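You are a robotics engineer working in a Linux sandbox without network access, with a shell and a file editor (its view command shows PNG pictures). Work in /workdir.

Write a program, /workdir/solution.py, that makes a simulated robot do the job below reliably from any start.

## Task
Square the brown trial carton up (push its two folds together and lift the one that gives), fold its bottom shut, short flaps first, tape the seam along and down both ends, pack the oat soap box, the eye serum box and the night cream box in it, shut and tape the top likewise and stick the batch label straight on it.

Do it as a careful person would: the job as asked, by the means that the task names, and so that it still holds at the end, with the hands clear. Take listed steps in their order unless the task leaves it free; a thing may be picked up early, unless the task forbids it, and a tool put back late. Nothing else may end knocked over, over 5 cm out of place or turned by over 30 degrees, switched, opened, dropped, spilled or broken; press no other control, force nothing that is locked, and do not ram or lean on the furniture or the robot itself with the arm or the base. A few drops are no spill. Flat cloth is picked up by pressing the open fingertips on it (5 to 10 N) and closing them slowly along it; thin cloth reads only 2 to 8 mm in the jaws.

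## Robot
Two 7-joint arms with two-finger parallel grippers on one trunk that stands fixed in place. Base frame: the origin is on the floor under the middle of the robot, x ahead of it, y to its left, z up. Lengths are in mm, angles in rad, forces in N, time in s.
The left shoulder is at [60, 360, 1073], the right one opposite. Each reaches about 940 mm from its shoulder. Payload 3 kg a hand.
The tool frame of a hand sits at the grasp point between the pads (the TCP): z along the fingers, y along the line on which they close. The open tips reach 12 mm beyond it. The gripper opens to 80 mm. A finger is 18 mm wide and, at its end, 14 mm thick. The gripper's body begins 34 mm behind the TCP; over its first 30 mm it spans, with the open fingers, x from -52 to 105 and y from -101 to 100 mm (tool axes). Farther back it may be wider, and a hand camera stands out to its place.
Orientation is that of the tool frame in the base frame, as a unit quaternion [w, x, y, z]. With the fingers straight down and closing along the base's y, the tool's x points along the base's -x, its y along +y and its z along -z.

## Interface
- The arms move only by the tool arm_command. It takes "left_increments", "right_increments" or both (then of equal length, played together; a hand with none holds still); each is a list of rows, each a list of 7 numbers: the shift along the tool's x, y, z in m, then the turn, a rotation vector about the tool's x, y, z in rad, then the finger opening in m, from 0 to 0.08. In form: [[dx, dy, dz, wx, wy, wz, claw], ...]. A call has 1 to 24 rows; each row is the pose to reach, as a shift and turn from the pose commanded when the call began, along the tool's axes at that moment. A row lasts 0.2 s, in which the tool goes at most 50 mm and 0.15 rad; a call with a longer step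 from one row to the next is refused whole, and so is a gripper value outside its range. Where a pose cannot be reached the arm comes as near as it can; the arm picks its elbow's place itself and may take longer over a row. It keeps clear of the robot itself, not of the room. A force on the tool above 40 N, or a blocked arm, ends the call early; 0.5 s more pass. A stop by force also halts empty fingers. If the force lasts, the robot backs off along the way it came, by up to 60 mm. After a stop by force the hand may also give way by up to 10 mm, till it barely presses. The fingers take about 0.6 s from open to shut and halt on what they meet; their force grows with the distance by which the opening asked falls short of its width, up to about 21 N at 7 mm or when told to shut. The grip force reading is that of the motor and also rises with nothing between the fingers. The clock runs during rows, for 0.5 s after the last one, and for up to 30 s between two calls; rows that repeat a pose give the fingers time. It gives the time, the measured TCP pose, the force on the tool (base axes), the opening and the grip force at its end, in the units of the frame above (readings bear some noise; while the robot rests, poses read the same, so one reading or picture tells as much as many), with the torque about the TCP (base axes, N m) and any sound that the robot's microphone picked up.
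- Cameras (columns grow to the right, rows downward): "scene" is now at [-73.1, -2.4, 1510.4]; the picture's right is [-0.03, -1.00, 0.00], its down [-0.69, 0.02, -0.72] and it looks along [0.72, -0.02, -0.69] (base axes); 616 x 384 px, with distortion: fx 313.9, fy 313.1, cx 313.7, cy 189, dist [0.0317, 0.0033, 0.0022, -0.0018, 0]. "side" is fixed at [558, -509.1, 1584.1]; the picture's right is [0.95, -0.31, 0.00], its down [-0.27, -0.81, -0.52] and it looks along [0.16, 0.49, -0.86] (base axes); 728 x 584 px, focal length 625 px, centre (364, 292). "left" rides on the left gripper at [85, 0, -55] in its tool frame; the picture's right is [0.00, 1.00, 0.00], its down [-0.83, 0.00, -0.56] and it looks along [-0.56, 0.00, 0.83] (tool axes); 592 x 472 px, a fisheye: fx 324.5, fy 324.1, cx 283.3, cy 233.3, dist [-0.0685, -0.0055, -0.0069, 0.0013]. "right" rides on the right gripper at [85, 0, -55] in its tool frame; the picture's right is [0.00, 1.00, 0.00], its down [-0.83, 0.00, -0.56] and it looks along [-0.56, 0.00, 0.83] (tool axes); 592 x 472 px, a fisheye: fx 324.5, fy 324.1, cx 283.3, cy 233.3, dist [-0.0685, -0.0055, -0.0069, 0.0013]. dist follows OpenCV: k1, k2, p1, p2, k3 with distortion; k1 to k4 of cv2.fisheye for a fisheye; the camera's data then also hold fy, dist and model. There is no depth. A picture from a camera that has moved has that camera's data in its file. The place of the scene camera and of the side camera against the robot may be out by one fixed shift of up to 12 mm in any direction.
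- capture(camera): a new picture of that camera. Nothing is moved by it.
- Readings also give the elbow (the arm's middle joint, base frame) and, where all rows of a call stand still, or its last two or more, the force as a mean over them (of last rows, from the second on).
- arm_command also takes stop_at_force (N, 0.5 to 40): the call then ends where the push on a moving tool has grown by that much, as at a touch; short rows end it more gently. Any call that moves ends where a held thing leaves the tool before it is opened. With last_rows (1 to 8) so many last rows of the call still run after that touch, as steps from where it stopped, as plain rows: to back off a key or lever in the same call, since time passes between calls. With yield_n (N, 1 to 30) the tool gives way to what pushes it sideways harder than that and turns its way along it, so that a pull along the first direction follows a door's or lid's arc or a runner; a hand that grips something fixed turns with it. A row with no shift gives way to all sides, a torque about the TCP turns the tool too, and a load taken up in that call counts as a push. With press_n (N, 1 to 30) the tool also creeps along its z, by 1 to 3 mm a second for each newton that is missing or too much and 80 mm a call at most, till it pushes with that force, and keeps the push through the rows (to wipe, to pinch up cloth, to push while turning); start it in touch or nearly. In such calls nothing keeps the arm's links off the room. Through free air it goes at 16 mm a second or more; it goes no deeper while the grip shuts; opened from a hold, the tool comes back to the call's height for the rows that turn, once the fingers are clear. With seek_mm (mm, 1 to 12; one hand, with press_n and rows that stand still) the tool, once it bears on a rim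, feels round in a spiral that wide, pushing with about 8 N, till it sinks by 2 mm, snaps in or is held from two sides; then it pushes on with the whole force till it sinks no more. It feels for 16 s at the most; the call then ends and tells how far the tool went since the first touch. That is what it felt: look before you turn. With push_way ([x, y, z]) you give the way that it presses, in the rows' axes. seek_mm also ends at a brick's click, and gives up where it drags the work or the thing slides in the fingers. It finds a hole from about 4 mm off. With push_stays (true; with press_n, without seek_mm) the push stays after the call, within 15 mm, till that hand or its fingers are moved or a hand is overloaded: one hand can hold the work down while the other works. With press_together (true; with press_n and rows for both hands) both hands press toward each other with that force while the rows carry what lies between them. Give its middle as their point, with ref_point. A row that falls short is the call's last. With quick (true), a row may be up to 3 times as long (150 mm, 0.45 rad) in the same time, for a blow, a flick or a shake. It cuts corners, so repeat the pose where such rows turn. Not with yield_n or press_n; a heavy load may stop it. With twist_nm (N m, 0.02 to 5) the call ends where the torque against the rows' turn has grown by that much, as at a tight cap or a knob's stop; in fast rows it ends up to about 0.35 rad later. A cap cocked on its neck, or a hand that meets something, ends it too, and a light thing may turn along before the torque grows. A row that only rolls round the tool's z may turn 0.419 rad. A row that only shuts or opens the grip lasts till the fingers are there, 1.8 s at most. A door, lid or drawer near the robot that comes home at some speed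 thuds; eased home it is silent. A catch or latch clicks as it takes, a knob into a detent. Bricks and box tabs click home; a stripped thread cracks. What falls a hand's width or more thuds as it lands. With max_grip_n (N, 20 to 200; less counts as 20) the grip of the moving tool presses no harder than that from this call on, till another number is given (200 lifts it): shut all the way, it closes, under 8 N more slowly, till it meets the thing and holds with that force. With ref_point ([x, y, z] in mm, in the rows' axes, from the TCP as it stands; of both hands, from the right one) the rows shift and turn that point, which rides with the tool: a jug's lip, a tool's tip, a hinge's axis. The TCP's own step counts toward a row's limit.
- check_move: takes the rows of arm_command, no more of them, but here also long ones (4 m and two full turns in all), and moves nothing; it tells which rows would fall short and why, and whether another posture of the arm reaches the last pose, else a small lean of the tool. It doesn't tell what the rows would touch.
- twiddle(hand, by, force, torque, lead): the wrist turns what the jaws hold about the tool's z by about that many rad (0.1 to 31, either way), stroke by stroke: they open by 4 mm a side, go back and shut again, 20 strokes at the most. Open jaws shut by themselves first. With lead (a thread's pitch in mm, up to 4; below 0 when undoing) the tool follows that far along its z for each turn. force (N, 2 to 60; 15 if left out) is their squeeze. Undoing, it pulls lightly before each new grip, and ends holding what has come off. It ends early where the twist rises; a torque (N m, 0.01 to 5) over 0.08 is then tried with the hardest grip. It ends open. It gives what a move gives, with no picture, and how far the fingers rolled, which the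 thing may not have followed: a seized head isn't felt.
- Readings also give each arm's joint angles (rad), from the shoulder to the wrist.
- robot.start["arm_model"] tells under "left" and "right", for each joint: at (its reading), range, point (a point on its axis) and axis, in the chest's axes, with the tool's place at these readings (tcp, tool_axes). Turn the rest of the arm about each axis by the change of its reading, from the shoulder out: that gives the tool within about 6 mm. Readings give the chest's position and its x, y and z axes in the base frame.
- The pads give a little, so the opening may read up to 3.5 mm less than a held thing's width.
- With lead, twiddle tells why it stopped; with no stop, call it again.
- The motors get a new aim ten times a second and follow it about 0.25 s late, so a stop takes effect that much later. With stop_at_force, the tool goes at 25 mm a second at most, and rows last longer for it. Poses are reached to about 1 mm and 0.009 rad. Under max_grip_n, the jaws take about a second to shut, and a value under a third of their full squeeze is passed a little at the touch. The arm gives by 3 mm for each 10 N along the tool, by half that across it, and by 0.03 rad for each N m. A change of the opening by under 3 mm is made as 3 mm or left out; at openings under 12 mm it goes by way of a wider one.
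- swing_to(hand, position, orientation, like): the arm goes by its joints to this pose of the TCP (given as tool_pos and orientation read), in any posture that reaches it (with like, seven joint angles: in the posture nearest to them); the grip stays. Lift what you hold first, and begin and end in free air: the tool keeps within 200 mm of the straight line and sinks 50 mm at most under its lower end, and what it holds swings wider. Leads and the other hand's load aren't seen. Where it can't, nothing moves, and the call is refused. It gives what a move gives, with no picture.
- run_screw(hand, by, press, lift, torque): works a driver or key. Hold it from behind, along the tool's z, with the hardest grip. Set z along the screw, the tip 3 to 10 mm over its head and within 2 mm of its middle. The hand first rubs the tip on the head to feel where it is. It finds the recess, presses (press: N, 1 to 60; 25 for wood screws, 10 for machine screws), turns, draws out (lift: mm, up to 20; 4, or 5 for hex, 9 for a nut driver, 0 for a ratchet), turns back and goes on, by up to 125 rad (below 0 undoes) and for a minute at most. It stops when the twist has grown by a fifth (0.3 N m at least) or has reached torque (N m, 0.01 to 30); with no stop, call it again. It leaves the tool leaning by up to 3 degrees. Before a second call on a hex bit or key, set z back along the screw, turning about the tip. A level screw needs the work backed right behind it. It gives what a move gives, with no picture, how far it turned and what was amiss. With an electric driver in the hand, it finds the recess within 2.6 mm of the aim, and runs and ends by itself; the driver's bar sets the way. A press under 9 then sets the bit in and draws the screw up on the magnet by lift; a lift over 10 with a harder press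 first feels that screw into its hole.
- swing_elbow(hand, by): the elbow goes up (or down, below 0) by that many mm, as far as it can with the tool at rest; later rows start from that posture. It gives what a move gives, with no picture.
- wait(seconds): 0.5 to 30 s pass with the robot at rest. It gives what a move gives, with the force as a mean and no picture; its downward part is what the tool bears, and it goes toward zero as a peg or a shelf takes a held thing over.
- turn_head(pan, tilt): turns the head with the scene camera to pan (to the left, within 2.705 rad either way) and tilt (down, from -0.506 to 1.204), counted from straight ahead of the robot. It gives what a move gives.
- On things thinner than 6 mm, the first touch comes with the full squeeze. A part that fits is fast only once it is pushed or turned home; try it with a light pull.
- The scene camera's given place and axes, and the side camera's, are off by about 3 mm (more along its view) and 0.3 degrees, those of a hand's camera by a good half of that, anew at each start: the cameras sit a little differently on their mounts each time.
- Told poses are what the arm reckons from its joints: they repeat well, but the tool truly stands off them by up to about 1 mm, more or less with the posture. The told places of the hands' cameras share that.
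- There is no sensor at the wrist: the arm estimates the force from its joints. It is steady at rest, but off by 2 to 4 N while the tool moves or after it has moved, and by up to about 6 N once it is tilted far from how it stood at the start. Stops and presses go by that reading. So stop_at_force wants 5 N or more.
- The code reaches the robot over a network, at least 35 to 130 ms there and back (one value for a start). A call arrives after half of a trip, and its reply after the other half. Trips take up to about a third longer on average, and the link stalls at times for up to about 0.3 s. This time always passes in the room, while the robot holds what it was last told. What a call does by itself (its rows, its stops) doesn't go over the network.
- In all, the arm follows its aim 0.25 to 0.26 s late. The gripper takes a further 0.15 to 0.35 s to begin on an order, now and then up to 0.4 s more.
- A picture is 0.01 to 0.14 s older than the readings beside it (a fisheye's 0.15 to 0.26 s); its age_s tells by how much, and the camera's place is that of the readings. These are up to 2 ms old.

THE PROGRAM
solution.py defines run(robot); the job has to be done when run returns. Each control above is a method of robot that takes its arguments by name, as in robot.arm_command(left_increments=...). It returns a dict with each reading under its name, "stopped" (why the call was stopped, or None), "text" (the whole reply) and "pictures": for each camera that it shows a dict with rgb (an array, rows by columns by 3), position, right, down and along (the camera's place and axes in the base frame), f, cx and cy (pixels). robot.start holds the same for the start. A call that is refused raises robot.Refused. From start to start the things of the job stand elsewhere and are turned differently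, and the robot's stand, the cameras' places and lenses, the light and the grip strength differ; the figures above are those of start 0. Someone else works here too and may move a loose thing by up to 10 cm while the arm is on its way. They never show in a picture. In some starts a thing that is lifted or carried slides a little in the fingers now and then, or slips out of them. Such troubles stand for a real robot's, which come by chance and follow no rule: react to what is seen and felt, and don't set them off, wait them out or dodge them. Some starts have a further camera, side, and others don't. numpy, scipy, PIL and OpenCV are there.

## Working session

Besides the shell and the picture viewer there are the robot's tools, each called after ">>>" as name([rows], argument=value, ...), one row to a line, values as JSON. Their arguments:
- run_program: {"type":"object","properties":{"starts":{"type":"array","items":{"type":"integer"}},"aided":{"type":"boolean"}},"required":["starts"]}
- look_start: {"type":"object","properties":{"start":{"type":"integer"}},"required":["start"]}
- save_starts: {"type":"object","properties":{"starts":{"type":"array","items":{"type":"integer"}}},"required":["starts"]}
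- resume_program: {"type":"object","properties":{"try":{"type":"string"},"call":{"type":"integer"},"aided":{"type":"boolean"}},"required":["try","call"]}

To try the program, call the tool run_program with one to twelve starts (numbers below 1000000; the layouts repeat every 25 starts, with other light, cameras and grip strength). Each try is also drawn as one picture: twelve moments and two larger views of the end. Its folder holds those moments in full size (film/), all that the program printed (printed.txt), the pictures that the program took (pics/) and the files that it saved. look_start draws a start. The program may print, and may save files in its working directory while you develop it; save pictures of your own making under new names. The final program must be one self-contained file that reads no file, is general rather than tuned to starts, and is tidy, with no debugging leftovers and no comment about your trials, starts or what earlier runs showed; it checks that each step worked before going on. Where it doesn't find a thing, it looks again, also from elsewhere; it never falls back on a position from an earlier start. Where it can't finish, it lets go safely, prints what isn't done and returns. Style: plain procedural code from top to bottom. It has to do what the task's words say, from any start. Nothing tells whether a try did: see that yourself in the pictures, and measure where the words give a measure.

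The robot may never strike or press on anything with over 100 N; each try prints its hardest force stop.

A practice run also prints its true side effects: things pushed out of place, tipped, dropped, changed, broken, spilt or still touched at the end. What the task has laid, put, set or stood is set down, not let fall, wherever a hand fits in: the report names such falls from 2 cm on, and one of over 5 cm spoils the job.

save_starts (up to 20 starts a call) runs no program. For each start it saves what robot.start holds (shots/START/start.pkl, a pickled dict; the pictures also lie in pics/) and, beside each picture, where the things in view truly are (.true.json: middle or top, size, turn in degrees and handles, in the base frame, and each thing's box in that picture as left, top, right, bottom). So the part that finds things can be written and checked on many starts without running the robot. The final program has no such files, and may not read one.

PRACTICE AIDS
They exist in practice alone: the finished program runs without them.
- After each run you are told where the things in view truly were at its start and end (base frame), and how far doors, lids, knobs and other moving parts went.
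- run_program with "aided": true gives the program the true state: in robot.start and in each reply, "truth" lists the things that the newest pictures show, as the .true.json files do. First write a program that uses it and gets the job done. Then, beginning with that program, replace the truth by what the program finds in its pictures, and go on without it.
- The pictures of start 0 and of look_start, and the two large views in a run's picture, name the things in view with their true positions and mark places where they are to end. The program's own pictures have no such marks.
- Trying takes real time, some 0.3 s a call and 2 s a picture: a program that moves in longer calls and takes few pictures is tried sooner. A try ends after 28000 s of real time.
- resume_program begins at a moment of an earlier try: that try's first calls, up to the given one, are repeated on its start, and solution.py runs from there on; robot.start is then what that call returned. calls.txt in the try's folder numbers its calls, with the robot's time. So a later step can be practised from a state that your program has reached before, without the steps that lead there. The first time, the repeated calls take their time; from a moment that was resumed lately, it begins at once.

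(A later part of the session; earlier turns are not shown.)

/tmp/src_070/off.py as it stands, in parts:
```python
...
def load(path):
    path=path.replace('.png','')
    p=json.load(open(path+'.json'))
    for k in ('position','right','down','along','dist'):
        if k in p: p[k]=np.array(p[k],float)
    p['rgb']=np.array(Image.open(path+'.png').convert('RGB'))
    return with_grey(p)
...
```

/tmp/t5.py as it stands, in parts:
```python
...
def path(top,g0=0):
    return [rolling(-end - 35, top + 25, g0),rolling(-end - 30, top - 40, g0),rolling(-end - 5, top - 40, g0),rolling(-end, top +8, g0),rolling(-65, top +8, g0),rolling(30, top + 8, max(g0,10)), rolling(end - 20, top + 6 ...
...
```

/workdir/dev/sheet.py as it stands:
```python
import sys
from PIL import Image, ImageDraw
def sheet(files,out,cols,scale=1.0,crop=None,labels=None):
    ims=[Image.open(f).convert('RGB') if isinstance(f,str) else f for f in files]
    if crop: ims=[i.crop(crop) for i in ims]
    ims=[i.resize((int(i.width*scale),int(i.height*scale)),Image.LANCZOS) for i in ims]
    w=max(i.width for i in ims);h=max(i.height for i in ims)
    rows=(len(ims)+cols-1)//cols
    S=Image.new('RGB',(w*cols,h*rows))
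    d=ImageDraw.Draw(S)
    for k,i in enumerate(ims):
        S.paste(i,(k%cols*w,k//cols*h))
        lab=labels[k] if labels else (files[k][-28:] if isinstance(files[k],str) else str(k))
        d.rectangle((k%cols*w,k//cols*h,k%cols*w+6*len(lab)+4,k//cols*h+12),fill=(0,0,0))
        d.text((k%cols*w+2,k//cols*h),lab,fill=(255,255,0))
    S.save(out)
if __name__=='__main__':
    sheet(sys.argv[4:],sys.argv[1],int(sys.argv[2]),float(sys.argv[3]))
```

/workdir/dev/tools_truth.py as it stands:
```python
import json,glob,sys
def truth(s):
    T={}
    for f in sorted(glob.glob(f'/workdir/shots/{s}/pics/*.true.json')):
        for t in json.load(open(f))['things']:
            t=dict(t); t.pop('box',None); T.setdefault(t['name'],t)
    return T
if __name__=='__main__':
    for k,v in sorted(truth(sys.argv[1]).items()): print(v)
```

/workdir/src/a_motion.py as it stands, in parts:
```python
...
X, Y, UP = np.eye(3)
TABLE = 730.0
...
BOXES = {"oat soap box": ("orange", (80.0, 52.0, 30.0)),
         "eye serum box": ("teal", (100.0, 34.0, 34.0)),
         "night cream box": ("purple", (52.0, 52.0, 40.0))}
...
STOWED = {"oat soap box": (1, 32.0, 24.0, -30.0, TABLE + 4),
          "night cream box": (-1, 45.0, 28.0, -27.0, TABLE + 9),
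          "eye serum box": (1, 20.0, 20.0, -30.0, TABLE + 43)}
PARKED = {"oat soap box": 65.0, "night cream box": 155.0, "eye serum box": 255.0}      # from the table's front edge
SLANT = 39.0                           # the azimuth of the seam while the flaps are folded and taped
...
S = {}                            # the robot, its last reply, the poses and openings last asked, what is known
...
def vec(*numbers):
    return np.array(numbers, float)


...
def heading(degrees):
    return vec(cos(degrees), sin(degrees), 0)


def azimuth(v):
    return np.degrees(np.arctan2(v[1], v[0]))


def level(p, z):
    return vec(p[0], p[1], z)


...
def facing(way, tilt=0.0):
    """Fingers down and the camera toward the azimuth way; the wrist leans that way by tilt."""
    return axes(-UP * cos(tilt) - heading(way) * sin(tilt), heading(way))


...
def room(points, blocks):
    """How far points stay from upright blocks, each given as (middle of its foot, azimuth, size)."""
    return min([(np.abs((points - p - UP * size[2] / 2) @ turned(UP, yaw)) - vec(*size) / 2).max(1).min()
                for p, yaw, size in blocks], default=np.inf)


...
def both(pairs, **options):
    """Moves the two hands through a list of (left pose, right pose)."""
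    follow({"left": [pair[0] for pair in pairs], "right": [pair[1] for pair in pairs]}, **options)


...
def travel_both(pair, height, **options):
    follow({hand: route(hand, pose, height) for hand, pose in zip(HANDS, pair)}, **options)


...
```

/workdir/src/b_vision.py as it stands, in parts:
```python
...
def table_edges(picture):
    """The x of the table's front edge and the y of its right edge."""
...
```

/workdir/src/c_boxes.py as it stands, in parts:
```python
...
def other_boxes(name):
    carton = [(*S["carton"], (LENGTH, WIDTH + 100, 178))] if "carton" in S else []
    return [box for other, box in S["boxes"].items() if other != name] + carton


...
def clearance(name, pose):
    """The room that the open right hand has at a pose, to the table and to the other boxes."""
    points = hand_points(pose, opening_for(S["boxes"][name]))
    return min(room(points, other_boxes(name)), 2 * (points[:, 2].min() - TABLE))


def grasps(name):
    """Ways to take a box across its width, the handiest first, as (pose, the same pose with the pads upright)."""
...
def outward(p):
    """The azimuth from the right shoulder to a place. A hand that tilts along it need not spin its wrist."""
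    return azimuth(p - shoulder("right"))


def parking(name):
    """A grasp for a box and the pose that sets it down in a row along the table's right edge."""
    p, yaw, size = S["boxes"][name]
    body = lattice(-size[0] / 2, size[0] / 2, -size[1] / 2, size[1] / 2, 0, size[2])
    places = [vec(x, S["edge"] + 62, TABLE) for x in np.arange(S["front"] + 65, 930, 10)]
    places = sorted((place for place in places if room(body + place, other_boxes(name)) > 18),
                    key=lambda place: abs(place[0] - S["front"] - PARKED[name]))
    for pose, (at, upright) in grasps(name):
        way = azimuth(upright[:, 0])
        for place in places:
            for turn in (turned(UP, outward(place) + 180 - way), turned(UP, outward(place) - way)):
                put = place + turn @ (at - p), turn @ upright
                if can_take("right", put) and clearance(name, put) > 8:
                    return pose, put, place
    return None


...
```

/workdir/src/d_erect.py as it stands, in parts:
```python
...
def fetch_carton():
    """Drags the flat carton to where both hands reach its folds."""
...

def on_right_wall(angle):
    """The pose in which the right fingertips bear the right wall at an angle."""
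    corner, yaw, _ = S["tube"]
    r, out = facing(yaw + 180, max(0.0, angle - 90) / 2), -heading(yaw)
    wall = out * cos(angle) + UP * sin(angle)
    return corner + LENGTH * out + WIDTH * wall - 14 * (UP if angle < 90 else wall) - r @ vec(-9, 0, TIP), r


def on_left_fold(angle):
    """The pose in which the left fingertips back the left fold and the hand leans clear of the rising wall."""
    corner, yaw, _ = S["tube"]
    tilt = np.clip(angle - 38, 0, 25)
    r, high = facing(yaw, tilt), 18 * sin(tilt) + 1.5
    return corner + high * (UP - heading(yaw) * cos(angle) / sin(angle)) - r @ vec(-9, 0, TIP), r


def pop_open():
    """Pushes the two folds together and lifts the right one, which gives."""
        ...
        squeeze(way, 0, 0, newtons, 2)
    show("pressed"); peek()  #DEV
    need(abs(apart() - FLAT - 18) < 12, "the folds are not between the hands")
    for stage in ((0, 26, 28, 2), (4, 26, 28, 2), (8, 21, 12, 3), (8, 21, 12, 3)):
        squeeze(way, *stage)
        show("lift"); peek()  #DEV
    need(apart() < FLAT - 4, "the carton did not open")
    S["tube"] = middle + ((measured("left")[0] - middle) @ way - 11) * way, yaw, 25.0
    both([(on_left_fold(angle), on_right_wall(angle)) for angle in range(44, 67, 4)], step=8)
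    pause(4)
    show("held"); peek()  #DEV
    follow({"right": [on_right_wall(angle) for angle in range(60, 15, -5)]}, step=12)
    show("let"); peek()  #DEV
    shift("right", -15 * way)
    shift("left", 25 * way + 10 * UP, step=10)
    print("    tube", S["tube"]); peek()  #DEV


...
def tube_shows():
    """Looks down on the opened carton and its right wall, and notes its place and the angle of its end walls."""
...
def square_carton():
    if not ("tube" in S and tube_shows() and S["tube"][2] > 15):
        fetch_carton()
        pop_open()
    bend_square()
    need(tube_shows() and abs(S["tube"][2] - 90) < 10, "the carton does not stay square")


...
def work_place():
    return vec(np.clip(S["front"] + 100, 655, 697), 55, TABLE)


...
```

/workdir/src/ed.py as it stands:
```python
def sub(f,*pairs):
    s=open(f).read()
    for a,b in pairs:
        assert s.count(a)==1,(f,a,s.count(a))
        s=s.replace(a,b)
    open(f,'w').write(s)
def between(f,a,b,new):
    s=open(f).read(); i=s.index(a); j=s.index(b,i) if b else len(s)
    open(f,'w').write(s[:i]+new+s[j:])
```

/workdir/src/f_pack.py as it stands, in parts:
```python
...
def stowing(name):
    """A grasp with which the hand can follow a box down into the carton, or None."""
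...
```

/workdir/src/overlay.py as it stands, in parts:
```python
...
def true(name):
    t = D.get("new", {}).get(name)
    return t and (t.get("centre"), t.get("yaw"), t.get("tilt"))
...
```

```bash
cd /workdir/runs && cat 083_start104/joints.txt | awk '$1>=85 && $1<=103' | cut -c1-220; ls 083_start104 083_start104/film | head -40; grep -i -E "hardest|side effect|touch|force" 083_start104/printed.txt | head
```

```text
86 arm_command [703.6 184.8 829.1] [  3  40  14  99 -13  43 -68] [ 322  327 1265] | [ 696.5 -235.2  829.9] [  1  36  10 104 -10  40 -72] [ 313 -339 1279]
87 arm_command [703.8 184.5 769.9] [  4  47  12  97 -14  38 -67] [ 343  322 1232] | [ 696.1 -235.4  770.5] [  2  43   9 103 -11  35 -71] [ 336 -336 1246]
88 arm_command [704.  184.9 742.4] [  5  50  12  96 -15  36 -67] [ 352  320 1214] | [ 696.  -235.7  770.1] [  2  43   9 103 -11  35 -71] [ 336 -336 1246]
89 arm_command [704.2 185.  742.3] [  5  50  12  96 -15  36 -67] [ 352  320 1214] | [ 696.3 -235.4  743.2] [  3  47   9 101 -12  33 -70] [ 346 -334 1229]
90 arm_command [704.2 165.7 742.3] [  6  51  12  94 -15  37 -65] [ 352  311 1210] | [ 696.4 -222.3  745.3] [  4  47   9 100 -12  34 -69] [ 345 -328 1229]
91 arm_command [704.8 169.8 742.5] [  6  51  11  94 -15  37 -65] [ 352  313 1211] | [ 697.5 -218.3  745.3] [  4  47   8 100 -12  34 -69] [ 346 -326 1227]
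92 arm_command [706.  176.9 742.5] [  6  50  11  94 -16  37 -65] [ 352  315 1211] | [ 698.2 -210.4  745.4] [  5  48   8  99 -12  35 -67] [ 346 -321 1226]
93 arm_command [706.1 178.4 742.3] [  6  50  11  94 -16  37 -66] [ 352  315 1211] | [ 698.  -206.4  771.8] [  5  45   9 100 -12  37 -67] [ 337 -322 1241]
94 arm_command [705.8 178.4 742.2] [  6  50  11  95 -16  37 -65] [ 352  315 1212] | [ 698.8 -198.1  800.4] [  5  42  10 100 -12  40 -67] [ 328 -321 1256]
95 arm_command [704.7 170.1 742.5] [  6  51  11  94 -15  37 -65] [ 352  313 1211] | [ 698.  -197.1  820.5] [  5  39  11 101 -11  41 -68] [ 320 -324 1267]
96 arm_command [704.3 168.3 742.3] [  6  51  11  94 -15  37 -65] [ 352  312 1211] | [ 697.8 -184.8  841. ] [  5  37  11 101 -10  43 -67] [ 313 -321 1275]
97 arm_command [704.6 170.8 745.1] [ -6  52  22  98  -8  31 -76] [ 357  360 1208] | [ 698.3 -172.3  851.9] [  6  37  12 100 -10  44 -66] [ 311 -318 1278]
98 arm_command [704.5 170.5 745.2] [ -6  52  22  98  -8  31 -76] [ 357  359 1208] | [ 698.2 -172.6  851.9] [  6  37  12 100 -10  44 -66] [ 311 -318 1278]
99 arm_command [ 703.9  169.4 1010. ] [-12  26  30  98   0  56 -76] [ 266  363 1326] | [ 698.  -171.4  851.9] [  6  37  12 100 -10  44 -66] [ 311 -318 1278]
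100 arm_command [ 703.7  169.2 1011.1] [-12  26  30  98   0  56 -76] [ 266  363 1326] | [ 697.9 -171.7  851.7] [  6  37  12 100 -10  44 -66] [ 311 -318 1278]
101 arm_command [ 703.8  169.2 1011. ] [-12  26  30  98   0  56 -76] [ 266  363 1326] | [ 698.3 -171.3 1010. ] [  4  24  14  95  -6  62 -69] [ 260 -325 1329]
102 arm_command [ 519.5  428.5 1080.9] [-26 -15  17 133   5  62 -12] [  64  336 1399] | [ 519.6 -429.5 1080.4] [-10 -15   1 133   0  61  -9] [  61 -359 1400]
103 swing_to [ 520.1  429.7 1079.7] [ -9 -14   1 133   0  61  -9] [  62  359 1400] | [ 519.8 -429.2 1080.3] [-10 -14   1 133   0  61  -9] [  61 -359 1400]
083_start104:
calls.txt
film
film.png
joints.txt
log.txt
pics
printed.txt
solution.py
state.pkl

083_start104/film:
00_0s.png
01_16s.png
02_35s.png
03_54s.png
04_78s.png
05_101s.png
06_123s.png
07_148s.png
08_187s.png
09_226s.png
10_289s.png
11_334s.png
```

```bash
cd /workdir/src && ./mk.py dev '
middle, yaw = S["flat"]; way = heading(yaw); print(middle, yaw)
S["aim"]["right"] = measured("right")
S["aim"]["left"] = (vec(703.8,164.0,742.8), facing(yaw)); S["claw"].update(left=44, right=44)
S["tube"] = middle + ((measured("left")[0] - middle) @ way - 11) * way, yaw, 25.0
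peek("start", "side", "scene", "left", "right")
for angle in range(44, 67, 4):
    why = attempt({"left": [on_left_fold(angle)], "right": [on_right_wall(angle)]}, step=8)
    show(str(angle)); peek(str(angle), "side", "scene", "left", "right")
    if why: break
' 083_start104 pop_open
```

```text
resume 083_start104 call 85
```

>>> resume_program(try="083_start104", call=96, aided=true)

```text
start 104: the program ran to its end; ended at 184 s after 34 calls; force stops 0; side effects: tc carton right is still touched; tc carton left is still touched; picture: runs/087_start104/film.png
truly, at the start (base frame, mm): oat soap box middle [752.0, -198.0, 745.0], turned 66.0 degrees; brown trial carton inside top [661.0, 310.0, 808.0], turned -104.0 degrees; eye serum box middle [802.0, -38.0, 747.0], turned 96.0 degrees; night cream box middle [671.0, -24.0, 750.0], turned 63.0 degrees; batch label middle [696.0, 505.0, 805.0], turned -94.0 degrees; brown trial carton right bottom flap middle [577.0, 140.0, 734.0], turned to -0.0 degrees (shut 90.0, open 0.0); brown trial carton right wall middle [659.0, 119.0, 734.0], turned to 2.0 degrees (shut 90.0, open 0.0); brown trial carton back bottom flap middle [582.0, 175.0, 741.0], turned to 0.0 degrees (shut 90.0, open 0.0); brown trial carton back wall middle [668.0, 154.0, 741.0], turned to 178.0 degrees (shut 90.0, open 0.0); brown trial carton right top flap middle [742.0, 99.0, 734.0], turned to -0.0 degrees (shut 90.0, open 0.0); brown trial carton back top flap middle [754.0, 132.0, 741.0], turned to 0.0 degrees (shut 90.0, open 0.0); brown trial carton front bottom flap middle [618.0, 321.0, 732.0], turned to 0.0 degrees (shut 90.0, open 0.0); brown trial carton left bottom flap middle [630.0, 354.0, 738.0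], turned to 0.0 degrees (shut 90.0, open 0.0); brown trial carton left wall middle [713.0, 333.0, 738.0], turned to 2.0 degrees (shut 90.0, open 0.0); label feeder middle [722.0, 503.0, 767.0], turned -94.0 degrees
truly, at the end (base frame, mm): brown trial carton middle [700.0, 44.0, 737.0], turned -91.0 degrees; oat soap box middle [616.0, -303.0, 745.0], turned 6.0 degrees; eye serum box middle [804.0, -303.0, 747.0], turned 4.0 degrees; night cream box middle [705.0, -302.0, 750.0], turned 5.0 degrees; batch label middle [696.0, 505.0, 805.0], turned -94.0 degrees; brown trial carton right wall middle [698.0, -98.0, 802.0], turned to 69.0 degrees (shut 90.0, open 0.0); brown trial carton left wall middle [702.0, 125.0, 813.0], turned to 69.0 degrees (shut 90.0, open 0.0); brown trial carton right bottom flap middle [613.0, -96.0, 802.0], turned to -0.0 degrees (shut 90.0, open 0.0); brown trial carton right top flap middle [783.0, -99.0, 802.0], turned to -0.0 degrees (shut 90.0, open 0.0); brown trial carton left top flap middle [787.0, 124.0, 813.0], turned to 0.0 degrees (shut 90.0, open 0.0); brown trial carton left bottom flap middle [617.0, 127.0, 813.0], turned to 0.0 degrees (shut 90.0, open 0.0); brown trial carton back wall middle [699.0, -16.0, 878.0], turned to 111.0 degrees (shut 90.0, open 0.0); brown trial carton back bottom flap middle [610.0, -15.0, 878.0], turned to 0.0 degrees (shut 90.0, open 0.0); brown trial carton front top flap middle [789.0, 42.0, 737.0], turned to 0.0 degrees (shut 90.0, open 0.0); brown trial carton back top flap middle [788.0, -18.0, 878.0], turned to 0.0 degrees (shut 90.0, open 0.0); brown trial carton front bottom flap middle [611.0, 45.0, 737.0], turned to 0.0 degrees (shut 90.0, open 0.0)
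truly, parts that move: brown trial carton right bottom flap turns from 90 (shut) to 0 (open) degrees: -0 at the start, -0 to -0 on the way, -0 at the end; brown trial carton right wall turns from 90 (shut) to 0 (open) degrees: 2 at the start, 2 to 69 on the way, 69 at the end; brown trial carton back bottom flap turns from 90 (shut) to 0 (open) degrees: 0 at the start, 0 to 0 on the way, 0 at the end; brown trial carton back wall turns from 90 (shut) to 0 (open) degrees: 178 at the start, 111 to 178 on the way, 111 at the end; brown trial carton right top flap turns from 90 (shut) to 0 (open) degrees: -0 at the start, -0 to -0 on the way, -0 at the end; brown trial carton back top flap turns from 90 (shut) to 0 (open) degrees: 0 at the start, 0 to 0 on the way, 0 at the end; brown trial carton front bottom flap turns from 90 (shut) to 0 (open) degrees: 0 at the start, 0 to 0 on the way, 0 at the end; brown trial carton left bottom flap turns from 90 (shut) to 0 (open) degrees: 0 at the start, 0 to 0 on the way, 0 at the end
    T 64 @119 bb=0 bt=0 bw=111 fb=0 ft=0 lb=0 lt=0 lw=69 rb=-0 rt=-0 rw=69 | mid [700.   13.5 807.5] az 89.0 | C [700.0, 44.0, 737.0] y-91 t3
END @119 t=183.3 real=37
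```

```bash
cd /workdir/runs && cat 087_start104/log.txt | cut -c1-200; ls 087_start104/pics | head -40
```

```text
[699.8 -25.3 730. ] 89.00756473496476
    T start @89 bb=0 bt=0 bw=138 ft=0 lb=0 lt=0 lw=42 rb=-0 rt=-0 rw=42 | mid [700.   -7.5 784.5] az 89.0 | C [701.0, 48.0, 732.0] y-91 t0 | inside [657.0, 49.0, 809.0] y-91 tNone
    [44] @90 l [703.7 169.4 744.4] e[ 0.6  5.2 -0.6] F[ 1.2 11.6 -1.5] g44.0
    [44] @90 r [ 698.1 -187.3  837.1] e[ 1.  -2.7  2.2] F[  0.3 -11.6   7.1] g44.0
    T 44 @94 bb=0 bt=0 bw=139 ft=0 lb=0 lt=0 lw=41 rb=-0 rt=-0 rw=41 | mid [700.   -9.  783.5] az 89.0 | C [701.0, 49.0, 733.0] y-91 t1 | inside [657.0, 48.0, 810.0] y-91 tNone
    [48] @95 l [703.6 170.1 744.8] e[ 0.5  5.8 -0.7] F[ 0.6 10.4 -2.3] g44.0
    [48] @95 r [ 698.2 -179.7  845.6] e[ 1.  -2.8  3.3] F[  0.2 -12.9   9.3] g44.0
    T 48 @99 bb=0 bt=0 bw=134 ft=0 lb=0 lt=0 lw=46 rb=-0 rt=-0 rw=46 | mid [700.   -4.5 788.5] az 89.0 | C [701.0, 49.0, 734.0] y-91 t1 | inside [657.0, 48.0, 811.0] y-91 tNone
    [52] @100 l [703.3 166.  745.8] e[ 0.2  1.4 -0.1] F[ 1.5  3.7 -2.4] g44.0
    [52] @100 r [ 697.1 -168.1  848.8] e[-0.2  0.6 -0.4] F[ 1.8 -3.1  0.4] g44.0
    T 52 @104 bb=0 bt=0 bw=125 fb=0 ft=0 lb=0 lt=0 lw=55 rb=-0 rt=-0 rw=55 | mid [700.   -0.5 797. ] az 89.0 | C [700.0, 44.0, 735.0] y-91 t2
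    [56] @105 l [703.8 166.5 745.8] e[ 0.7  1.4 -0.5] F[ 2.4  1.8 -2. ] g44.0
    [56] @105 r [ 697.  -157.5  855.3] e[-0.5  2.6 -0.1] F[ 0.8 -3.5  0.4] g44.0
    T 56 @109 bb=0 bt=0 bw=120 fb=0 ft=0 lb=0 lt=0 lw=60 rb=-0 rt=-0 rw=60 | mid [700.    4.5 801. ] az 89.0 | C [700.0, 44.0, 735.0] y-91 t2
    [60] @110 l [703.1 166.  746.5] e[-0.   0.3 -0.1] F[ 1.7  2.  -2.1] g44.0
    [60] @110 r [ 696.9 -148.4  860.2] e[-0.7  2.6 -0.9] F[ 1.5 -3.3  1.3] g44.0
    T 60 @114 bb=0 bt=0 bw=115 fb=0 ft=0 lb=0 lt=0 lw=65 rb=-0 rt=-0 rw=65 | mid [699.5   8.5 805. ] az 89.2 | C [700.0, 43.0, 736.0] y-91 t2
    [64] @115 l [703.1 166.6 746.5] e[-0.   0.1 -0.2] F[ 2.4  1.  -1. ] g44.0
    [64] @115 r [ 697.3 -138.5  864.9] e[-0.5  3.1 -1.2] F[ 1.1 -2.   0.2] g44.0
    T 64 @119 bb=0 bt=0 bw=111 fb=0 ft=0 lb=0 lt=0 lw=69 rb=-0 rt=-0 rw=69 | mid [700.   13.5 807.5] az 89.0 | C [700.0, 44.0, 737.0] y-91 t3
END @119 t=183.3 real=37
122_side.json
122_side.png
123_scene.json
123_scene.png
124_left.json
124_left.png
125_right.json
125_right.png
127_side.json
127_side.png
128_scene.json
128_scene.png
129_left.json
129_left.png
130_right.json
130_right.png
132_side.json
132_side.png
133_scene.json
133_scene.png
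134_left.json
134_left.png
135_right.json
135_right.png
137_side.json
137_side.png
138_scene.json
138_scene.png
139_left.json
139_left.png
140_right.json
140_right.png
142_side.json
142_side.png
143_scene.json
143_scene.png
144_left.json
144_left.png
145_right.json
145_right.png
```

```bash
cd /workdir/src && python3 - <<'EOF'
from ed import *
sub('d_erect.py',
('''def on_right_wall(angle):
    """The pose in which the right fingertips bear the right wall at an angle."""''',
'''def on_right_wall(angle, under=14.0):
    """The pose in which the right fingertips bear the right wall at an angle, some way under its upper fold."""'''),
('''WIDTH * wall - 14 * (UP if angle < 90 else wall)''', '''WIDTH * wall - under * (UP if angle < 90 else wall)'''),
('''    both([(on_left_fold(angle), on_right_wall(angle)) for angle in range(44, 67, 4)], step=8)
''', '''    # The fingers rise with the fold: sliding down on it while the wall is low, they would wedge it.
    both([(on_left_fold(angle), on_right_wall(angle, under))
          for angle, under in ((45, 0), (50, 0), (54, 1), (58, 4), (62, 9), (64, 14))], step=8)
'''),
('''    if not ("tube" in S and tube_shows() and S["tube"][2] > 15):
        fetch_carton()
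        pop_open()
''', '''    if "tube" in S and tube_shows() and S["tube"][2] > 15:
        corner, yaw, angle = S["tube"]
        p, r = on_right_wall(angle - 5)
        travel_both([(level(corner + 40 * heading(yaw), 940), facing(yaw, 25)), (p - 25 * heading(yaw), r)], 960, claw=44)
    else:
        fetch_carton()
        pop_open()
'''))
sub('a_motion.py', ('"night cream box": 155.0, "eye serum box": 255.0}', '"night cream box": 160.0, "eye serum box": 266.0}'))
sub('c_boxes.py',
('''    places = sorted((place for place in places if room(body + place, other_boxes(name)) > 18),
                    key=lambda place: abs(place[0] - S["front"] - PARKED[name]))
    for pose, (at, upright) in grasps(name):
        way = azimuth(upright[:, 0])
        for place in places:
''', '''    places = sorted((place for place in places if room(body + place, other_boxes(name)) > 10),
                    key=lambda place: abs(place[0] - S["front"] - PARKED[name]))
    ways = grasps(name)
    for place in places:
        for pose, (at, upright) in ways:
            way = azimuth(upright[:, 0])
'''))
EOF
sed -n '/^def parking/,/return None/p' c_boxes.py; grep -E "park|box " ../runs/083_start105/log.txt | head -40 | cut -c1-170; cat f_pack.py
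```

```text
def parking(name):
    """A grasp for a box and the pose that sets it down in a row along the table's right edge."""
    p, yaw, size = S["boxes"][name]
    body = lattice(-size[0] / 2, size[0] / 2, -size[1] / 2, size[1] / 2, 0, size[2])
    places = [vec(x, S["edge"] + 62, TABLE) for x in np.arange(S["front"] + 65, 930, 10)]
    places = sorted((place for place in places if room(body + place, other_boxes(name)) > 10),
                    key=lambda place: abs(place[0] - S["front"] - PARKED[name]))
    ways = grasps(name)
    for place in places:
        for pose, (at, upright) in ways:
            way = azimuth(upright[:, 0])
            for turn in (turned(UP, outward(place) + 180 - way), turned(UP, outward(place) - way)):
                put = place + turn @ (at - p), turn @ upright
                if can_take("right", put) and clearance(name, put) > 8:
                    return pose, put, place
    return None
    box oat soap box (array([ 798. , -221.7]), 122, 52.0) true ([796.0, -222.0, 745.0], 121.0, 0)
    box eye serum box (array([ 794.6, -347.4]), 23, 34.0) true ([794.0, -347.0, 747.0], -157.0, 0)
    box night cream box (array([ 608.7, -286.6]), 88, 52.0) true ([609.0, -287.0, 750.0], 179.0, 0)
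> take_box @14 t=18
    box eye serum box (array([ 794.2, -346.5]), 23, 34.0) true ([794.0, -347.0, 747.0], -157.0, 0)
    park eye serum box [ 794.2 -346.5  755. ] lean [  0.   0. -57.] -> [ 796. -495.  730.]
    box eye serum box (array([ 795.7, -493.9]), 169, 34.0) true ([796.0, -495.0, 747.0], 169.0, 0)
> take_box @27 t=39
    box night cream box (array([ 610. , -285.8]), 89, 52.0) true ([609.0, -287.0, 750.0], 179.0, 0)
    park night cream box [ 610.  -285.8  761. ] lean [  0.   0. -57.] -> [ 696. -495.  730.]
    box night cream box (array([ 694.4, -493.7]), 78, 52.0) true ([694.0, -494.0, 750.0], 78.0, 0)
> take_box @40 t=65
    box oat soap box None true ([796.0, -222.0, 745.0], 121.0, 0)
    box oat soap box (array([ 798.6, -221.5]), 122, 52.0) true ([796.0, -222.0, 745.0], 121.0, 0)
> take_box @45 t=71
    box oat soap box (array([ 798.6, -221.6]), 122, 52.0) true ([796.0, -222.0, 745.0], 121.0, 0)
> take_box @47 t=72
    box oat soap box (array([ 798.6, -221.4]), 121, 52.0) true ([796.0, -222.0, 745.0], 121.0, 0)
> take_box @49 t=74
    box oat soap box (array([ 798.6, -221.5]), 122, 52.0) true ([796.0, -222.0, 745.0], 121.0, 0)
> take_box @51 t=76
    box oat soap box (array([ 798.6, -221.5]), 122, 52.0) true ([796.0, -222.0, 745.0], 121.0, 0)
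> take_box @53 t=78
    box oat soap box (array([ 798.7, -221.5]), 121, 52.0) true ([796.0, -222.0, 745.0], 121.0, 0)
> take_box @55 t=79
    box oat soap box (array([ 798.6, -221.6]), 121, 52.0) true ([796.0, -222.0, 745.0], 121.0, 0)
> take_box @57 t=81
    box oat soap box (array([ 798.6, -221.7]), 121, 52.0) true ([796.0, -222.0, 745.0], 121.0, 0)
> take_box @59 t=82
    box oat soap box (array([ 798.6, -221.5]), 122, 52.0) true ([796.0, -222.0, 745.0], 121.0, 0)
> take_box @61 t=84
    box oat soap box (array([ 798.6, -221.6]), 122, 52.0) true ([796.0, -222.0, 745.0], 121.0, 0)
    TROUBLE park_boxes the boxes could not be set aside 63
    box oat soap box (array([ 798.7, -221.5]), 121, 52.0) true ([796.0, -222.0, 745.0], 121.0, 0)
    box eye serum box (array([ 796. , -494.8]), 169, 34.0) true ([796.0, -495.0, 747.0], 169.0, 0)
    box night cream box (array([ 695.4, -494.1]), 77, 52.0) true ([694.0, -494.0, 750.0], 78.0, 0)
> take_box @79 t=108
    box eye serum box (array([ 795.8, -493.8]), 169, 34.0) true ([796.0, -495.0, 747.0], 169.0, 0)
    park eye serum box [ 795.8 -493.8  755. ] lean [  0.   0. -57.] -> [ 796. -495.  730.]
    box eye serum box (array([ 796.6, -493.6]), 170, 34.0) true ([797.0, -495.0, 747.0], 170.0, 0)


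# ---------------------------------------------------------------- packing

def stowing(name):
    """A grasp with which the hand can follow a box down into the carton, or None."""
    p, yaw, size = S["boxes"][name]
    _, out, reach, tilt, _ = STOWED[name]
    for way in sorted(wrap(yaw + np.arange(0, 360, 90 if size[0] == size[1] else 180)), key=abs):
        pose = p + UP * (size[2] + 1) - heading(way) * (out - reach), facing(way, tilt)
        if can_take("right", pose) and can_take("right", drawn_back(pose, 110)) and clearance(name, pose) > 2:
            return (pose,)
    return None


def over_box(name):
    """The pose high over a parked box, with the fingers straight down."""
    p = S["boxes"][name][0]
    return drawn_in("right", (level(p, 975), facing(outward(p))))


def stow(name):
    """Carries the box in the right hand into the carton and sets it down."""
    side, _, reach, tilt, floor = STOWED[name]
    size = S["boxes"][name][2]
    p, r = on_carton(0, side * reach, floor + size[2] + 1), facing(S["carton"][1] + side * 90, tilt)
    if abs(wrap(azimuth(S["aim"]["right"][1][:, 0]))) < 45:
        move("right", *over_box(name), step=25)
    travel("right", (level(p, 975), r), 975, step=30)
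    if not feel("right", p + 30 * UP, 10):
        feel("right", p)
    show("set", "right")  #DEV
    need(measured("right")[0][2] < p[2] + 14, f"the {name} does not go down into the carton")
    move("right", claw=size[1] + 16)
    S["held"]["right"] = None
    move("right", level(p, 975), step=20)


def shows_inside(name):
    middle, yaw = S["carton"]
    view = chart(snapshot("right"), level(middle, TABLE + 40), heading(yaw), heading(yaw + 90), (104, 70), 1.5)
    print("    inside", name, [int(part.sum() * 2.25) for part in patches(view, tinted(view, BOXES[name][0]), 0, 60)])  #DEV
    return bool(patches(view, tinted(view, BOXES[name][0]), 0, 450))


def pack(name):
    for _ in range(6):
        place_for_work(UPRIGHT, SPREAD)
        if shows_inside(name):
            del S["boxes"][name]
            return
        travel("right", over_box(name), 975)
        if take_box(name, stowing):
            stow(name)
        else:
            find_box(name)
            if stowing(name) is None:
                park_box(name)
    raise RuntimeError(f"the {name} could not be packed")
```

```bash
cd /workdir/src && cat off.py | head -40; ls ../shots | tr '\n' ' '; ls ../shots/0 ../shots/0/pics; python3 -c "
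import json,glob
f=glob.glob('/workdir/shots/0/**/*scene*.true.json',recursive=True)[0]
d=json.load(open(f)); print(str(d)[:900])"
```

```text
import json,glob,pickle,sys,time
for f in sorted(glob.glob('/workdir/src/[a-z]_*.py')): exec(''.join(l for l in open(f) if not l.rstrip().endswith('#DEV')))
sys.path.insert(0,'/workdir/dev')
from PIL import Image, ImageDraw
from sheet import sheet
from tools_truth import truth
np.set_printoptions(precision=1, suppress=True, linewidth=200)
S['chest']=vec(0,0,1073)
def load(path):
    path=path.replace('.png','')
    p=json.load(open(path+'.json'))
    for k in ('position','right','down','along','dist'):
        if k in p: p[k]=np.array(p[k],float)
    p['rgb']=np.array(Image.open(path+'.png').convert('RGB'))
    return with_grey(p)
def pics(run,cam=''):
    return [x for x in sorted(glob.glob(f'/workdir/runs/{run}*/pics/*{cam}.png'),key=lambda x:int(x.split('/')[-1].split('_')[0])) if '/000_' not in x]
def drawn(picture,view,masks=(),k=1):
    rgb=colours_at(picture,view['points'])[0].copy(); rgb[~view['seen']]//=2
    rgb=cv2.resize(rgb,None,fx=k,fy=k)
    for m,c in zip(masks,((0,255,0),(255,0,255),(0,255,255))):
        cv2.drawContours(rgb,cv2.findContours((cv2.resize(m.astype(np.float32),None,fx=k,fy=k)>0.5).astype(np.uint8),cv2.RETR_LIST,cv2.CHAIN_APPROX_NONE)[0],-1,c,1)
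    return Image.fromarray(rgb)
def tile(ims,cols,out='/tmp/a.png'):
    w,h=max(i.width for i in ims),max(i.height for i in ims)
    im=Image.new('RGB',(w*cols,h*((len(ims)+cols-1)//cols)))
    for i,a in enumerate(ims): im.paste(a,(w*(i%cols),h*(i//cols)))
    im.save(out)
def shots(run,cam):
    """(picture, truth) of a run's own captures with one camera, for runs from scratch"""
    T=[(n,d) for n,c,d in pickle.load(open(glob.glob(f'/workdir/runs/{run}*/state.pkl')[0],'rb'))[2] if c==cam]
    P=pics(run,cam); assert len(P)==len(T),(len(P),len(T))
    for f,(n,d) in zip(P,T): yield n,load(f),d
0 1 10 11 12 13 14 15 16 17 18 19 2 20 21 22 23 24 25 26 27 28 29 3 4 5 6 7 8 9 ../shots/0:
pics
start.pkl

../shots/0/pics:
000_left.json
000_left.png
000_left.true.json
000_right.json
000_right.png
000_right.true.json
000_scene.json
000_scene.png
000_scene.true.json
000_side.json
000_side.png
000_side.true.json
{'time_s': 0.0, 'things': [{'name': 'brown trial carton', 'centre': [735.0, 105.0, 732.0], 'size': [220.0, 101.0, 4.0], 'yaw': -90.0, 'tilt': 0, 'foot_top_z': [730.0, 733.0]}, {'name': 'oat soap box', 'centre': [609.0, -346.0, 745.0], 'size': [80.0, 52.0, 30.0], 'yaw': 164.0, 'tilt': 0, 'foot_top_z': [730.0, 760.0], 'box': [406, 199, 426, 224]}, {'name': 'brown trial carton inside', 'top': [690.0, 105.0, 808.0], 'size': [208.0, 138.0], 'yaw': -90.0}, {'name': 'eye serum box', 'centre': [826.0, -206.0, 747.0], 'size': [100.0, 34.0, 34.0], 'yaw': -142.0, 'tilt': 0, 'foot_top_z': [730.0, 764.0], 'box': [351, 158, 377, 181]}, {'name': 'night cream box', 'centre': [751.0, -374.0, 750.0], 'size': [52.0, 52.0, 40.0], 'yaw': -60.0, 'tilt': 0, 'foot_top_z': [730.0, 770.0], 'box': [402, 172, 421, 191]}, {'name': 'batch label', 'centre': [675.0, 315.0, 805.0], 'size': [76.0, 114.0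, 0.0], 'yaw': -90
```

```bash
cd /workdir/src && cat > /tmp/parksim.py <<'EOF'
import sys; sys.path.insert(0,'/workdir/src')
from off import *
from multiprocessing import Pool
def sim(a):
    s, seed = a
    rng = np.random.default_rng(seed)
    pic = load(f'/workdir/shots/{s}/pics/000_scene')
    st = pickle.load(open(f'/workdir/shots/{s}/start.pkl','rb'))
    S['chest']=vec(*st['chest position'])
    S['front'],S['edge']=table_edges(pic)
    if seed: S['front']+=rng.uniform(-9,9); S['edge']+=rng.uniform(-9,9)
    T={}
    for f in glob.glob(f'/workdir/shots/{s}/pics/*.true.json'):
        T.update({t['name']:t for t in json.load(open(f))['things']})
    S['boxes']={n:(level(T[n]['centre'],TABLE),T[n]['yaw'],BOXES[n][1]) for n in BOXES}
    waiting=sorted(BOXES,key=lambda n:S['boxes'][n][0][1]); t0=time.time(); out=[]; worst=0
    for _ in range(12):
        n=waiting.pop(0); t1=time.time(); plan=parking(n); worst=max(worst,time.time()-t1)
        if plan:
            S['boxes'][n]=plan[2]+rng.uniform(-2,2,3)*[1,1,0],outward(plan[2]),S['boxes'][n][2]
            out.append(f"{n.split()[1]} {plan[2][0]-S['front']:.0f} lean {np.degrees(np.arccos(-plan[0][1][2,2])):.0f}")
        else: waiting.append(n); out.append('-')
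        if not waiting: break
    ok=[]
    if not waiting:
        S['carton']=work_place(),SLANT
        for n in STOWED:
            g=stowing(n); ok.append(g and round(clearance(n,g[0]))); del S['boxes'][n]
    return f"{s} front {S['front']:.0f} edge {S['edge']:.0f} {out} stow {ok} t {worst:.1f}" + (" BAD" if waiting or None in ok else "")
if __name__=='__main__':
    with Pool(8) as P:
        R=P.map(sim,[(s,k) for k in range(4) for s in range(25)])
    print("\n".join(R[:25])); print("\n".join(r for r in R[25:] if 'BAD' in r))
EOF
nproc; python3 /tmp/parksim.py
```

```text
2
0 front 556 edge -575 ['cream 155 lean 0', 'soap 65 lean 0', 'serum 265 lean 0'] stow [31, 51, 39] t 2.5
1 front 541 edge -422 ['cream 155 lean 0', 'soap 65 lean 0', 'serum 295 lean 43'] stow [31, 51, 39] t 2.9
2 front 544 edge -575 ['soap 65 lean 0', 'serum 265 lean 0', 'cream 155 lean 0'] stow [31, 51, 39] t 2.1
3 front 604 edge -518 ['soap 65 lean 0', 'cream 155 lean 0', 'serum 265 lean 10'] stow [31, 51, 39] t 1.7
4 front 556 edge -359 ['soap 65 lean 0', 'serum 265 lean 21', 'cream 155 lean 0'] stow [31, 51, 39] t 2.5
5 front 541 edge -557 ['serum 265 lean 0', 'cream 155 lean 0', 'soap 65 lean 0'] stow [31, 51, 39] t 4.2
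6 front 559 edge -512 ['serum 265 lean 0', 'soap 65 lean 0', 'cream 155 lean 20'] stow [31, 51, 39] t 1.7
7 front 541 edge -422 ['soap 65 lean 0', 'serum 265 lean 20', 'cream 155 lean 27'] stow [31, 51, 39] t 3.0
8 front 553 edge -521 ['soap 65 lean 0', 'serum 265 lean 0', 'cream 155 lean 10'] stow [31, 51, 39] t 2.0
9 front 595 edge -563 ['soap 65 lean 0', 'serum 265 lean 10', 'cream 155 lean 0'] stow [31, 51, 39] t 2.6
10 front 553 edge -413 ['cream 155 lean 0', 'serum 265 lean 0', '-', '-', '-', '-', '-', '-', '-', '-', '-', '-'] stow [] t 3.4 BAD
11 front 562 edge -368 ['soap 65 lean 0', '-', 'serum 265 lean 12', '-', '-', '-', '-', '-', '-', '-', '-', '-'] stow [] t 2.7 BAD
12 front 559 edge -425 ['cream 155 lean 0', 'serum 265 lean 10', 'soap 65 lean 0'] stow [31, 51, 39] t 3.1
13 front 592 edge -368 ['cream 155 lean 0', 'serum 295 lean 43', 'soap 65 lean 20'] stow [31, 51, 39] t 3.3
14 front 592 edge -572 ['soap 65 lean 0', 'cream 155 lean 0', 'serum 265 lean 12'] stow [31, 51, 39] t 3.2
15 front 550 edge -572 ['soap 65 lean 0', 'serum 265 lean 0', 'cream 155 lean 0'] stow [31, 51, 39] t 3.1
16 front 541 edge -518 ['soap 65 lean 0', 'cream 155 lean 0', 'serum 265 lean 0'] stow [31, 51, 39] t 2.1
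17 front 553 edge -458 ['soap 65 lean 0', 'cream 155 lean 0', '-', '-', '-', '-', '-', '-', '-', '-', '-', '-'] stow [] t 1.9 BAD
18 front 553 edge -416 ['serum 265 lean 0', 'cream 155 lean 0', 'soap 65 lean 20'] stow [31, 51, 39] t 3.4
19 front 553 edge -374 ['soap 65 lean 0', '-', '-', '-', '-', '-', '-', '-', '-', '-', '-', '-'] stow [] t 3.1 BAD
20 front 556 edge -365 ['cream 155 lean 0', 'soap 65 lean 0', 'serum 355 lean 31'] stow [31, 51, 39] t 2.0
21 front 553 edge -563 ['serum 265 lean 0', 'soap 65 lean 0', 'cream 155 lean 0'] stow [31, 51, 39] t 2.7
22 front 598 edge -533 ['soap 65 lean 0', 'cream 155 lean 0', 'serum 295 lean 41'] stow [31, 51, 39] t 2.3
23 front 550 edge -521 ['soap 65 lean 0', 'cream 155 lean 0', 'serum 265 lean 23'] stow [31, 51, 39] t 1.7
24 front 547 edge -449 ['soap 65 lean 0', 'serum 275 lean 30', 'cream 155 lean 0'] stow [31, 51, 39] t 2.5
4 front 556 edge -351 ['soap 65 lean 0', '-', '-', '-', '-', '-', '-', '-', '-', '-', '-', '-'] stow [] t 2.9 BAD
10 front 553 edge -405 ['cream 155 lean 0', 'serum 265 lean 0', '-', '-', '-', '-', '-', '-', '-', '-', '-', '-'] stow [] t 2.7 BAD
11 front 562 edge -360 ['soap 65 lean 10', '-', 'serum 265 lean 12', '-', '-', '-', '-', '-', '-', '-', '-', '-'] stow [] t 2.6 BAD
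12 front 559 edge -417 ['cream 155 lean 0', '-', '-', '-', '-', '-', '-', '-', '-', '-', '-', '-'] stow [] t 3.3 BAD
17 front 553 edge -450 ['soap 65 lean 0', 'cream 155 lean 0', '-', '-', '-', '-', '-', '-', '-', '-', '-', '-'] stow [] t 1.8 BAD
19 front 553 edge -366 ['soap 65 lean 0', 'cream 155 lean 30', '-', '-', '-', '-', '-', '-', '-', '-', '-', '-'] stow [] t 2.8 BAD
20 front 556 edge -357 ['cream 155 lean 0', '-', '-', '-', '-', '-', '-', '-', '-', '-', '-', '-'] stow [] t 2.4 BAD
4 front 552 edge -363 ['soap 65 lean 0', '-', '-', '-', '-', '-', '-', '-', '-', '-', '-', '-'] stow [] t 2.3 BAD
11 front 558 edge -372 ['soap 65 lean 10', '-', 'serum 265 lean 12', '-', '-', '-', '-', '-', '-', '-', '-', '-'] stow [] t 2.4 BAD
12 front 555 edge -429 ['cream 155 lean 0', '-', '-', '-', '-', '-', '-', '-', '-', '-', '-', '-'] stow [] t 2.2 BAD
17 front 549 edge -462 ['soap 65 lean 0', 'cream 155 lean 0', '-', '-', '-', '-', '-', '-', '-', '-', '-', '-'] stow [] t 1.7 BAD
19 front 549 edge -378 ['soap 65 lean 0', '-', '-', '-', '-', '-', '-', '-', '-', '-', '-', '-'] stow [] t 2.6 BAD
20 front 552 edge -369 ['cream 155 lean 0', '-', '-', '-', '-', '-', '-', '-', '-', '-', '-', '-'] stow [] t 1.8 BAD
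4 front 549 edge -364 ['soap 65 lean 0', '-', '-', '-', '-', '-', '-', '-', '-', '-', '-', '-'] stow [] t 2.1 BAD
10 front 546 edge -418 ['cream 155 lean 0', 'serum 265 lean 0', '-', '-', '-', '-', '-', '-', '-', '-', '-', '-'] stow [] t 1.8 BAD
11 front 555 edge -373 ['soap 65 lean 0', '-', 'serum 265 lean 12', '-', '-', '-', '-', '-', '-', '-', '-', '-'] stow [] t 2.0 BAD
12 front 552 edge -430 ['cream 155 lean 0', '-', '-', '-', '-', '-', '-', '-', '-', '-', '-', '-'] stow [] t 1.1 BAD
17 front 546 edge -463 ['soap 65 lean 0', 'cream 155 lean 0', '-', '-', '-', '-', '-', '-', '-', '-', '-', '-'] stow [] t 1.7 BAD
19 front 546 edge -379 ['soap 65 lean 0', '-', '-', '-', '-', '-', '-', '-', '-', '-', '-', '-'] stow [] t 0.7 BAD
20 front 549 edge -370 ['cream 155 lean 0', '-', '-', '-', '-', '-', '-', '-', '-', '-', '-', '-'] stow [] t 0.4 BAD
```

```bash
cd /workdir/src && cat > /tmp/p2.py <<'EOF'
import sys; sys.path.insert(0,'/workdir/src')
from off import *
for s in (1,4,10,11,12,13,17,19,20,22):
    pic = load(f'/workdir/shots/{s}/pics/000_scene')
    st = pickle.load(open(f'/workdir/shots/{s}/start.pkl','rb'))
    S['chest']=vec(*st['chest position'])
    S['front'],S['edge']=table_edges(pic)
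    T={}
    for f in glob.glob(f'/workdir/shots/{s}/pics/*.true.json'):
        T.update({t['name']:t for t in json.load(open(f))['things']})
    S['boxes']={n:(level(T[n]['centre'],TABLE),T[n]['yaw'],BOXES[n][1]) for n in BOXES}
    print(s,S['chest'],S['front'],S['edge'],[(n.split()[1],S['boxes'][n][0][:2],S['boxes'][n][1],len(grasps(n))) for n in BOXES])
EOF
python3 /tmp/p2.py; git -C /workdir log --oneline 2>/dev/null | head -3; ls ../runs | grep -E "start(10|11|17|19)$"
```

```text
1 [  -0.2   -0.  1072.9] 541.0 -422.0 [('soap', array([ 753., -102.]), 145.0, 99), ('serum', array([587., -91.]), -91.0, 99), ('cream', array([ 623., -198.]), 135.0, 441)]
4 [   0.1    0.1 1073. ] 556.0 -359.0 [('soap', array([ 752., -198.]), 66.0, 51), ('serum', array([802., -38.]), 96.0, 36), ('cream', array([671., -24.]), 63.0, 375)]
10 [  -0.     0.2 1072.9] 553.0 -413.0 [('soap', array([820., -60.]), -92.0, 5), ('serum', array([ 759., -195.]), -42.0, 150), ('cream', array([ 643., -265.]), -14.0, 495)]
11 [   0.2   -0.1 1073. ] 562.0 -368.0 [('soap', array([ 692., -212.]), 38.0, 55), ('serum', array([817., -70.]), 119.0, 34), ('cream', array([639., -77.]), 87.0, 434)]
12 [  -0.   -0. 1073.] 559.0 -425.0 [('soap', array([674., -72.]), 146.0, 108), ('serum', array([587., -73.]), -93.0, 50), ('cream', array([ 644., -243.]), -134.0, 490)]
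13 [  -0.     0.1 1072.9] 592.0 -368.0 [('soap', array([ 745., -102.]), 95.0, 60), ('serum', array([ 662., -113.]), -67.0, 182), ('cream', array([ 671., -235.]), 131.0, 452)]
17 [   0.     0.1 1072.9] 553.0 -458.0 [('soap', array([ 672., -334.]), -108.0, 91), ('serum', array([ 762., -128.]), 15.0, 64), ('cream', array([ 761., -213.]), 150.0, 272)]
19 [   0.     0.1 1073.1] 553.0 -374.0 [('soap', array([ 643., -246.]), -155.0, 136), ('serum', array([791., -22.]), -38.0, 70), ('cream', array([616., -84.]), -18.0, 471)]
20 [  -0.    0. 1073.] 556.0 -365.0 [('soap', array([682., -10.]), -157.0, 97), ('serum', array([864.,  -2.]), -134.0, 2), ('cream', array([ 713., -260.]), -39.0, 424)]
22 [  -0.2   -0.1 1072.9] 598.0 -533.0 [('soap', array([ 690., -330.]), -150.0, 59), ('serum', array([ 912., -115.]), -17.0, 2), ('cream', array([ 750., -194.]), -76.0, 509)]
077_start17
```

```bash
cd /workdir/src && sed -i "s/    rng = np.random.default_rng(seed)/    rng = np.random.default_rng(seed); S.pop('carton',None)/; s/Pool(8)/Pool(2)/" /tmp/parksim.py && python3 /tmp/parksim.py
```

```text
0 front 556 edge -575 ['cream 155 lean 0', 'soap 65 lean 0', 'serum 265 lean 0'] stow [31, 51, 39] t 0.4
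1 front 541 edge -422 ['cream 155 lean 0', 'soap 65 lean 0', 'serum 265 lean 0'] stow [31, 51, 39] t 0.4
2 front 544 edge -575 ['soap 65 lean 0', 'serum 265 lean 0', 'cream 155 lean 0'] stow [31, 51, 39] t 0.4
3 front 604 edge -518 ['soap 65 lean 0', 'cream 155 lean 0', 'serum 265 lean 10'] stow [31, 51, 39] t 0.3
4 front 556 edge -359 ['soap 65 lean 0', 'serum 265 lean 21', 'cream 155 lean 0'] stow [31, 51, 39] t 0.4
5 front 541 edge -557 ['serum 265 lean 0', 'cream 155 lean 0', 'soap 65 lean 0'] stow [31, 51, 39] t 0.6
6 front 559 edge -512 ['serum 265 lean 0', 'soap 65 lean 0', 'cream 155 lean 20'] stow [31, 51, 39] t 0.2
7 front 541 edge -422 ['soap 65 lean 0', 'serum 265 lean 20', 'cream 155 lean 0'] stow [31, 51, 39] t 0.5
8 front 553 edge -521 ['soap 65 lean 0', 'serum 265 lean 0', 'cream 155 lean 10'] stow [31, 51, 39] t 0.3
9 front 595 edge -563 ['soap 65 lean 0', 'serum 265 lean 10', 'cream 155 lean 0'] stow [31, 51, 39] t 0.4
10 front 553 edge -413 ['cream 155 lean 0', 'serum 265 lean 0', 'soap 65 lean 31'] stow [31, 51, 39] t 0.5
11 front 562 edge -368 ['soap 65 lean 0', 'cream 155 lean 0', 'serum 265 lean 12'] stow [31, 51, 39] t 0.4
12 front 559 edge -425 ['cream 155 lean 0', 'serum 265 lean 10', 'soap 65 lean 0'] stow [31, 51, 39] t 0.4
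13 front 592 edge -368 ['cream 155 lean 0', 'serum 265 lean 10', 'soap 65 lean 0'] stow [31, 51, 39] t 0.4
14 front 592 edge -572 ['soap 65 lean 0', 'cream 155 lean 0', 'serum 265 lean 12'] stow [31, 51, 39] t 0.5
15 front 550 edge -572 ['soap 65 lean 0', 'serum 265 lean 0', 'cream 155 lean 0'] stow [31, 51, 39] t 0.5
16 front 541 edge -518 ['soap 65 lean 0', 'cream 155 lean 0', 'serum 265 lean 0'] stow [31, 51, 39] t 0.4
17 front 553 edge -458 ['soap 65 lean 0', 'cream 155 lean 0', 'serum 265 lean 0'] stow [31, 51, 39] t 0.3
18 front 553 edge -416 ['serum 265 lean 0', 'cream 155 lean 0', 'soap 65 lean 0'] stow [31, 51, 39] t 0.6
19 front 553 edge -374 ['soap 65 lean 0', 'cream 155 lean 0', 'serum 265 lean 20'] stow [31, 51, 39] t 0.4
20 front 556 edge -365 ['cream 155 lean 0', 'soap 65 lean 0', 'serum 355 lean 31'] stow [31, 51, 39] t 0.4
21 front 553 edge -563 ['serum 265 lean 0', 'soap 65 lean 0', 'cream 155 lean 0'] stow [31, 51, 39] t 0.3
22 front 598 edge -533 ['soap 65 lean 0', 'cream 155 lean 0', 'serum 295 lean 41'] stow [31, 51, 39] t 0.4
23 front 550 edge -521 ['soap 65 lean 0', 'cream 155 lean 0', 'serum 265 lean 0'] stow [31, 51, 39] t 0.4
24 front 547 edge -449 ['soap 65 lean 0', 'serum 275 lean 30', 'cream 155 lean 0'] stow [31, 51, 39] t 0.5
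```

```bash
cd /workdir/src && ./mk.py dev 'go_on(2, 4)' 083_start104 'bend_square#0'
```

```text
resume 083_start104 call 110
```

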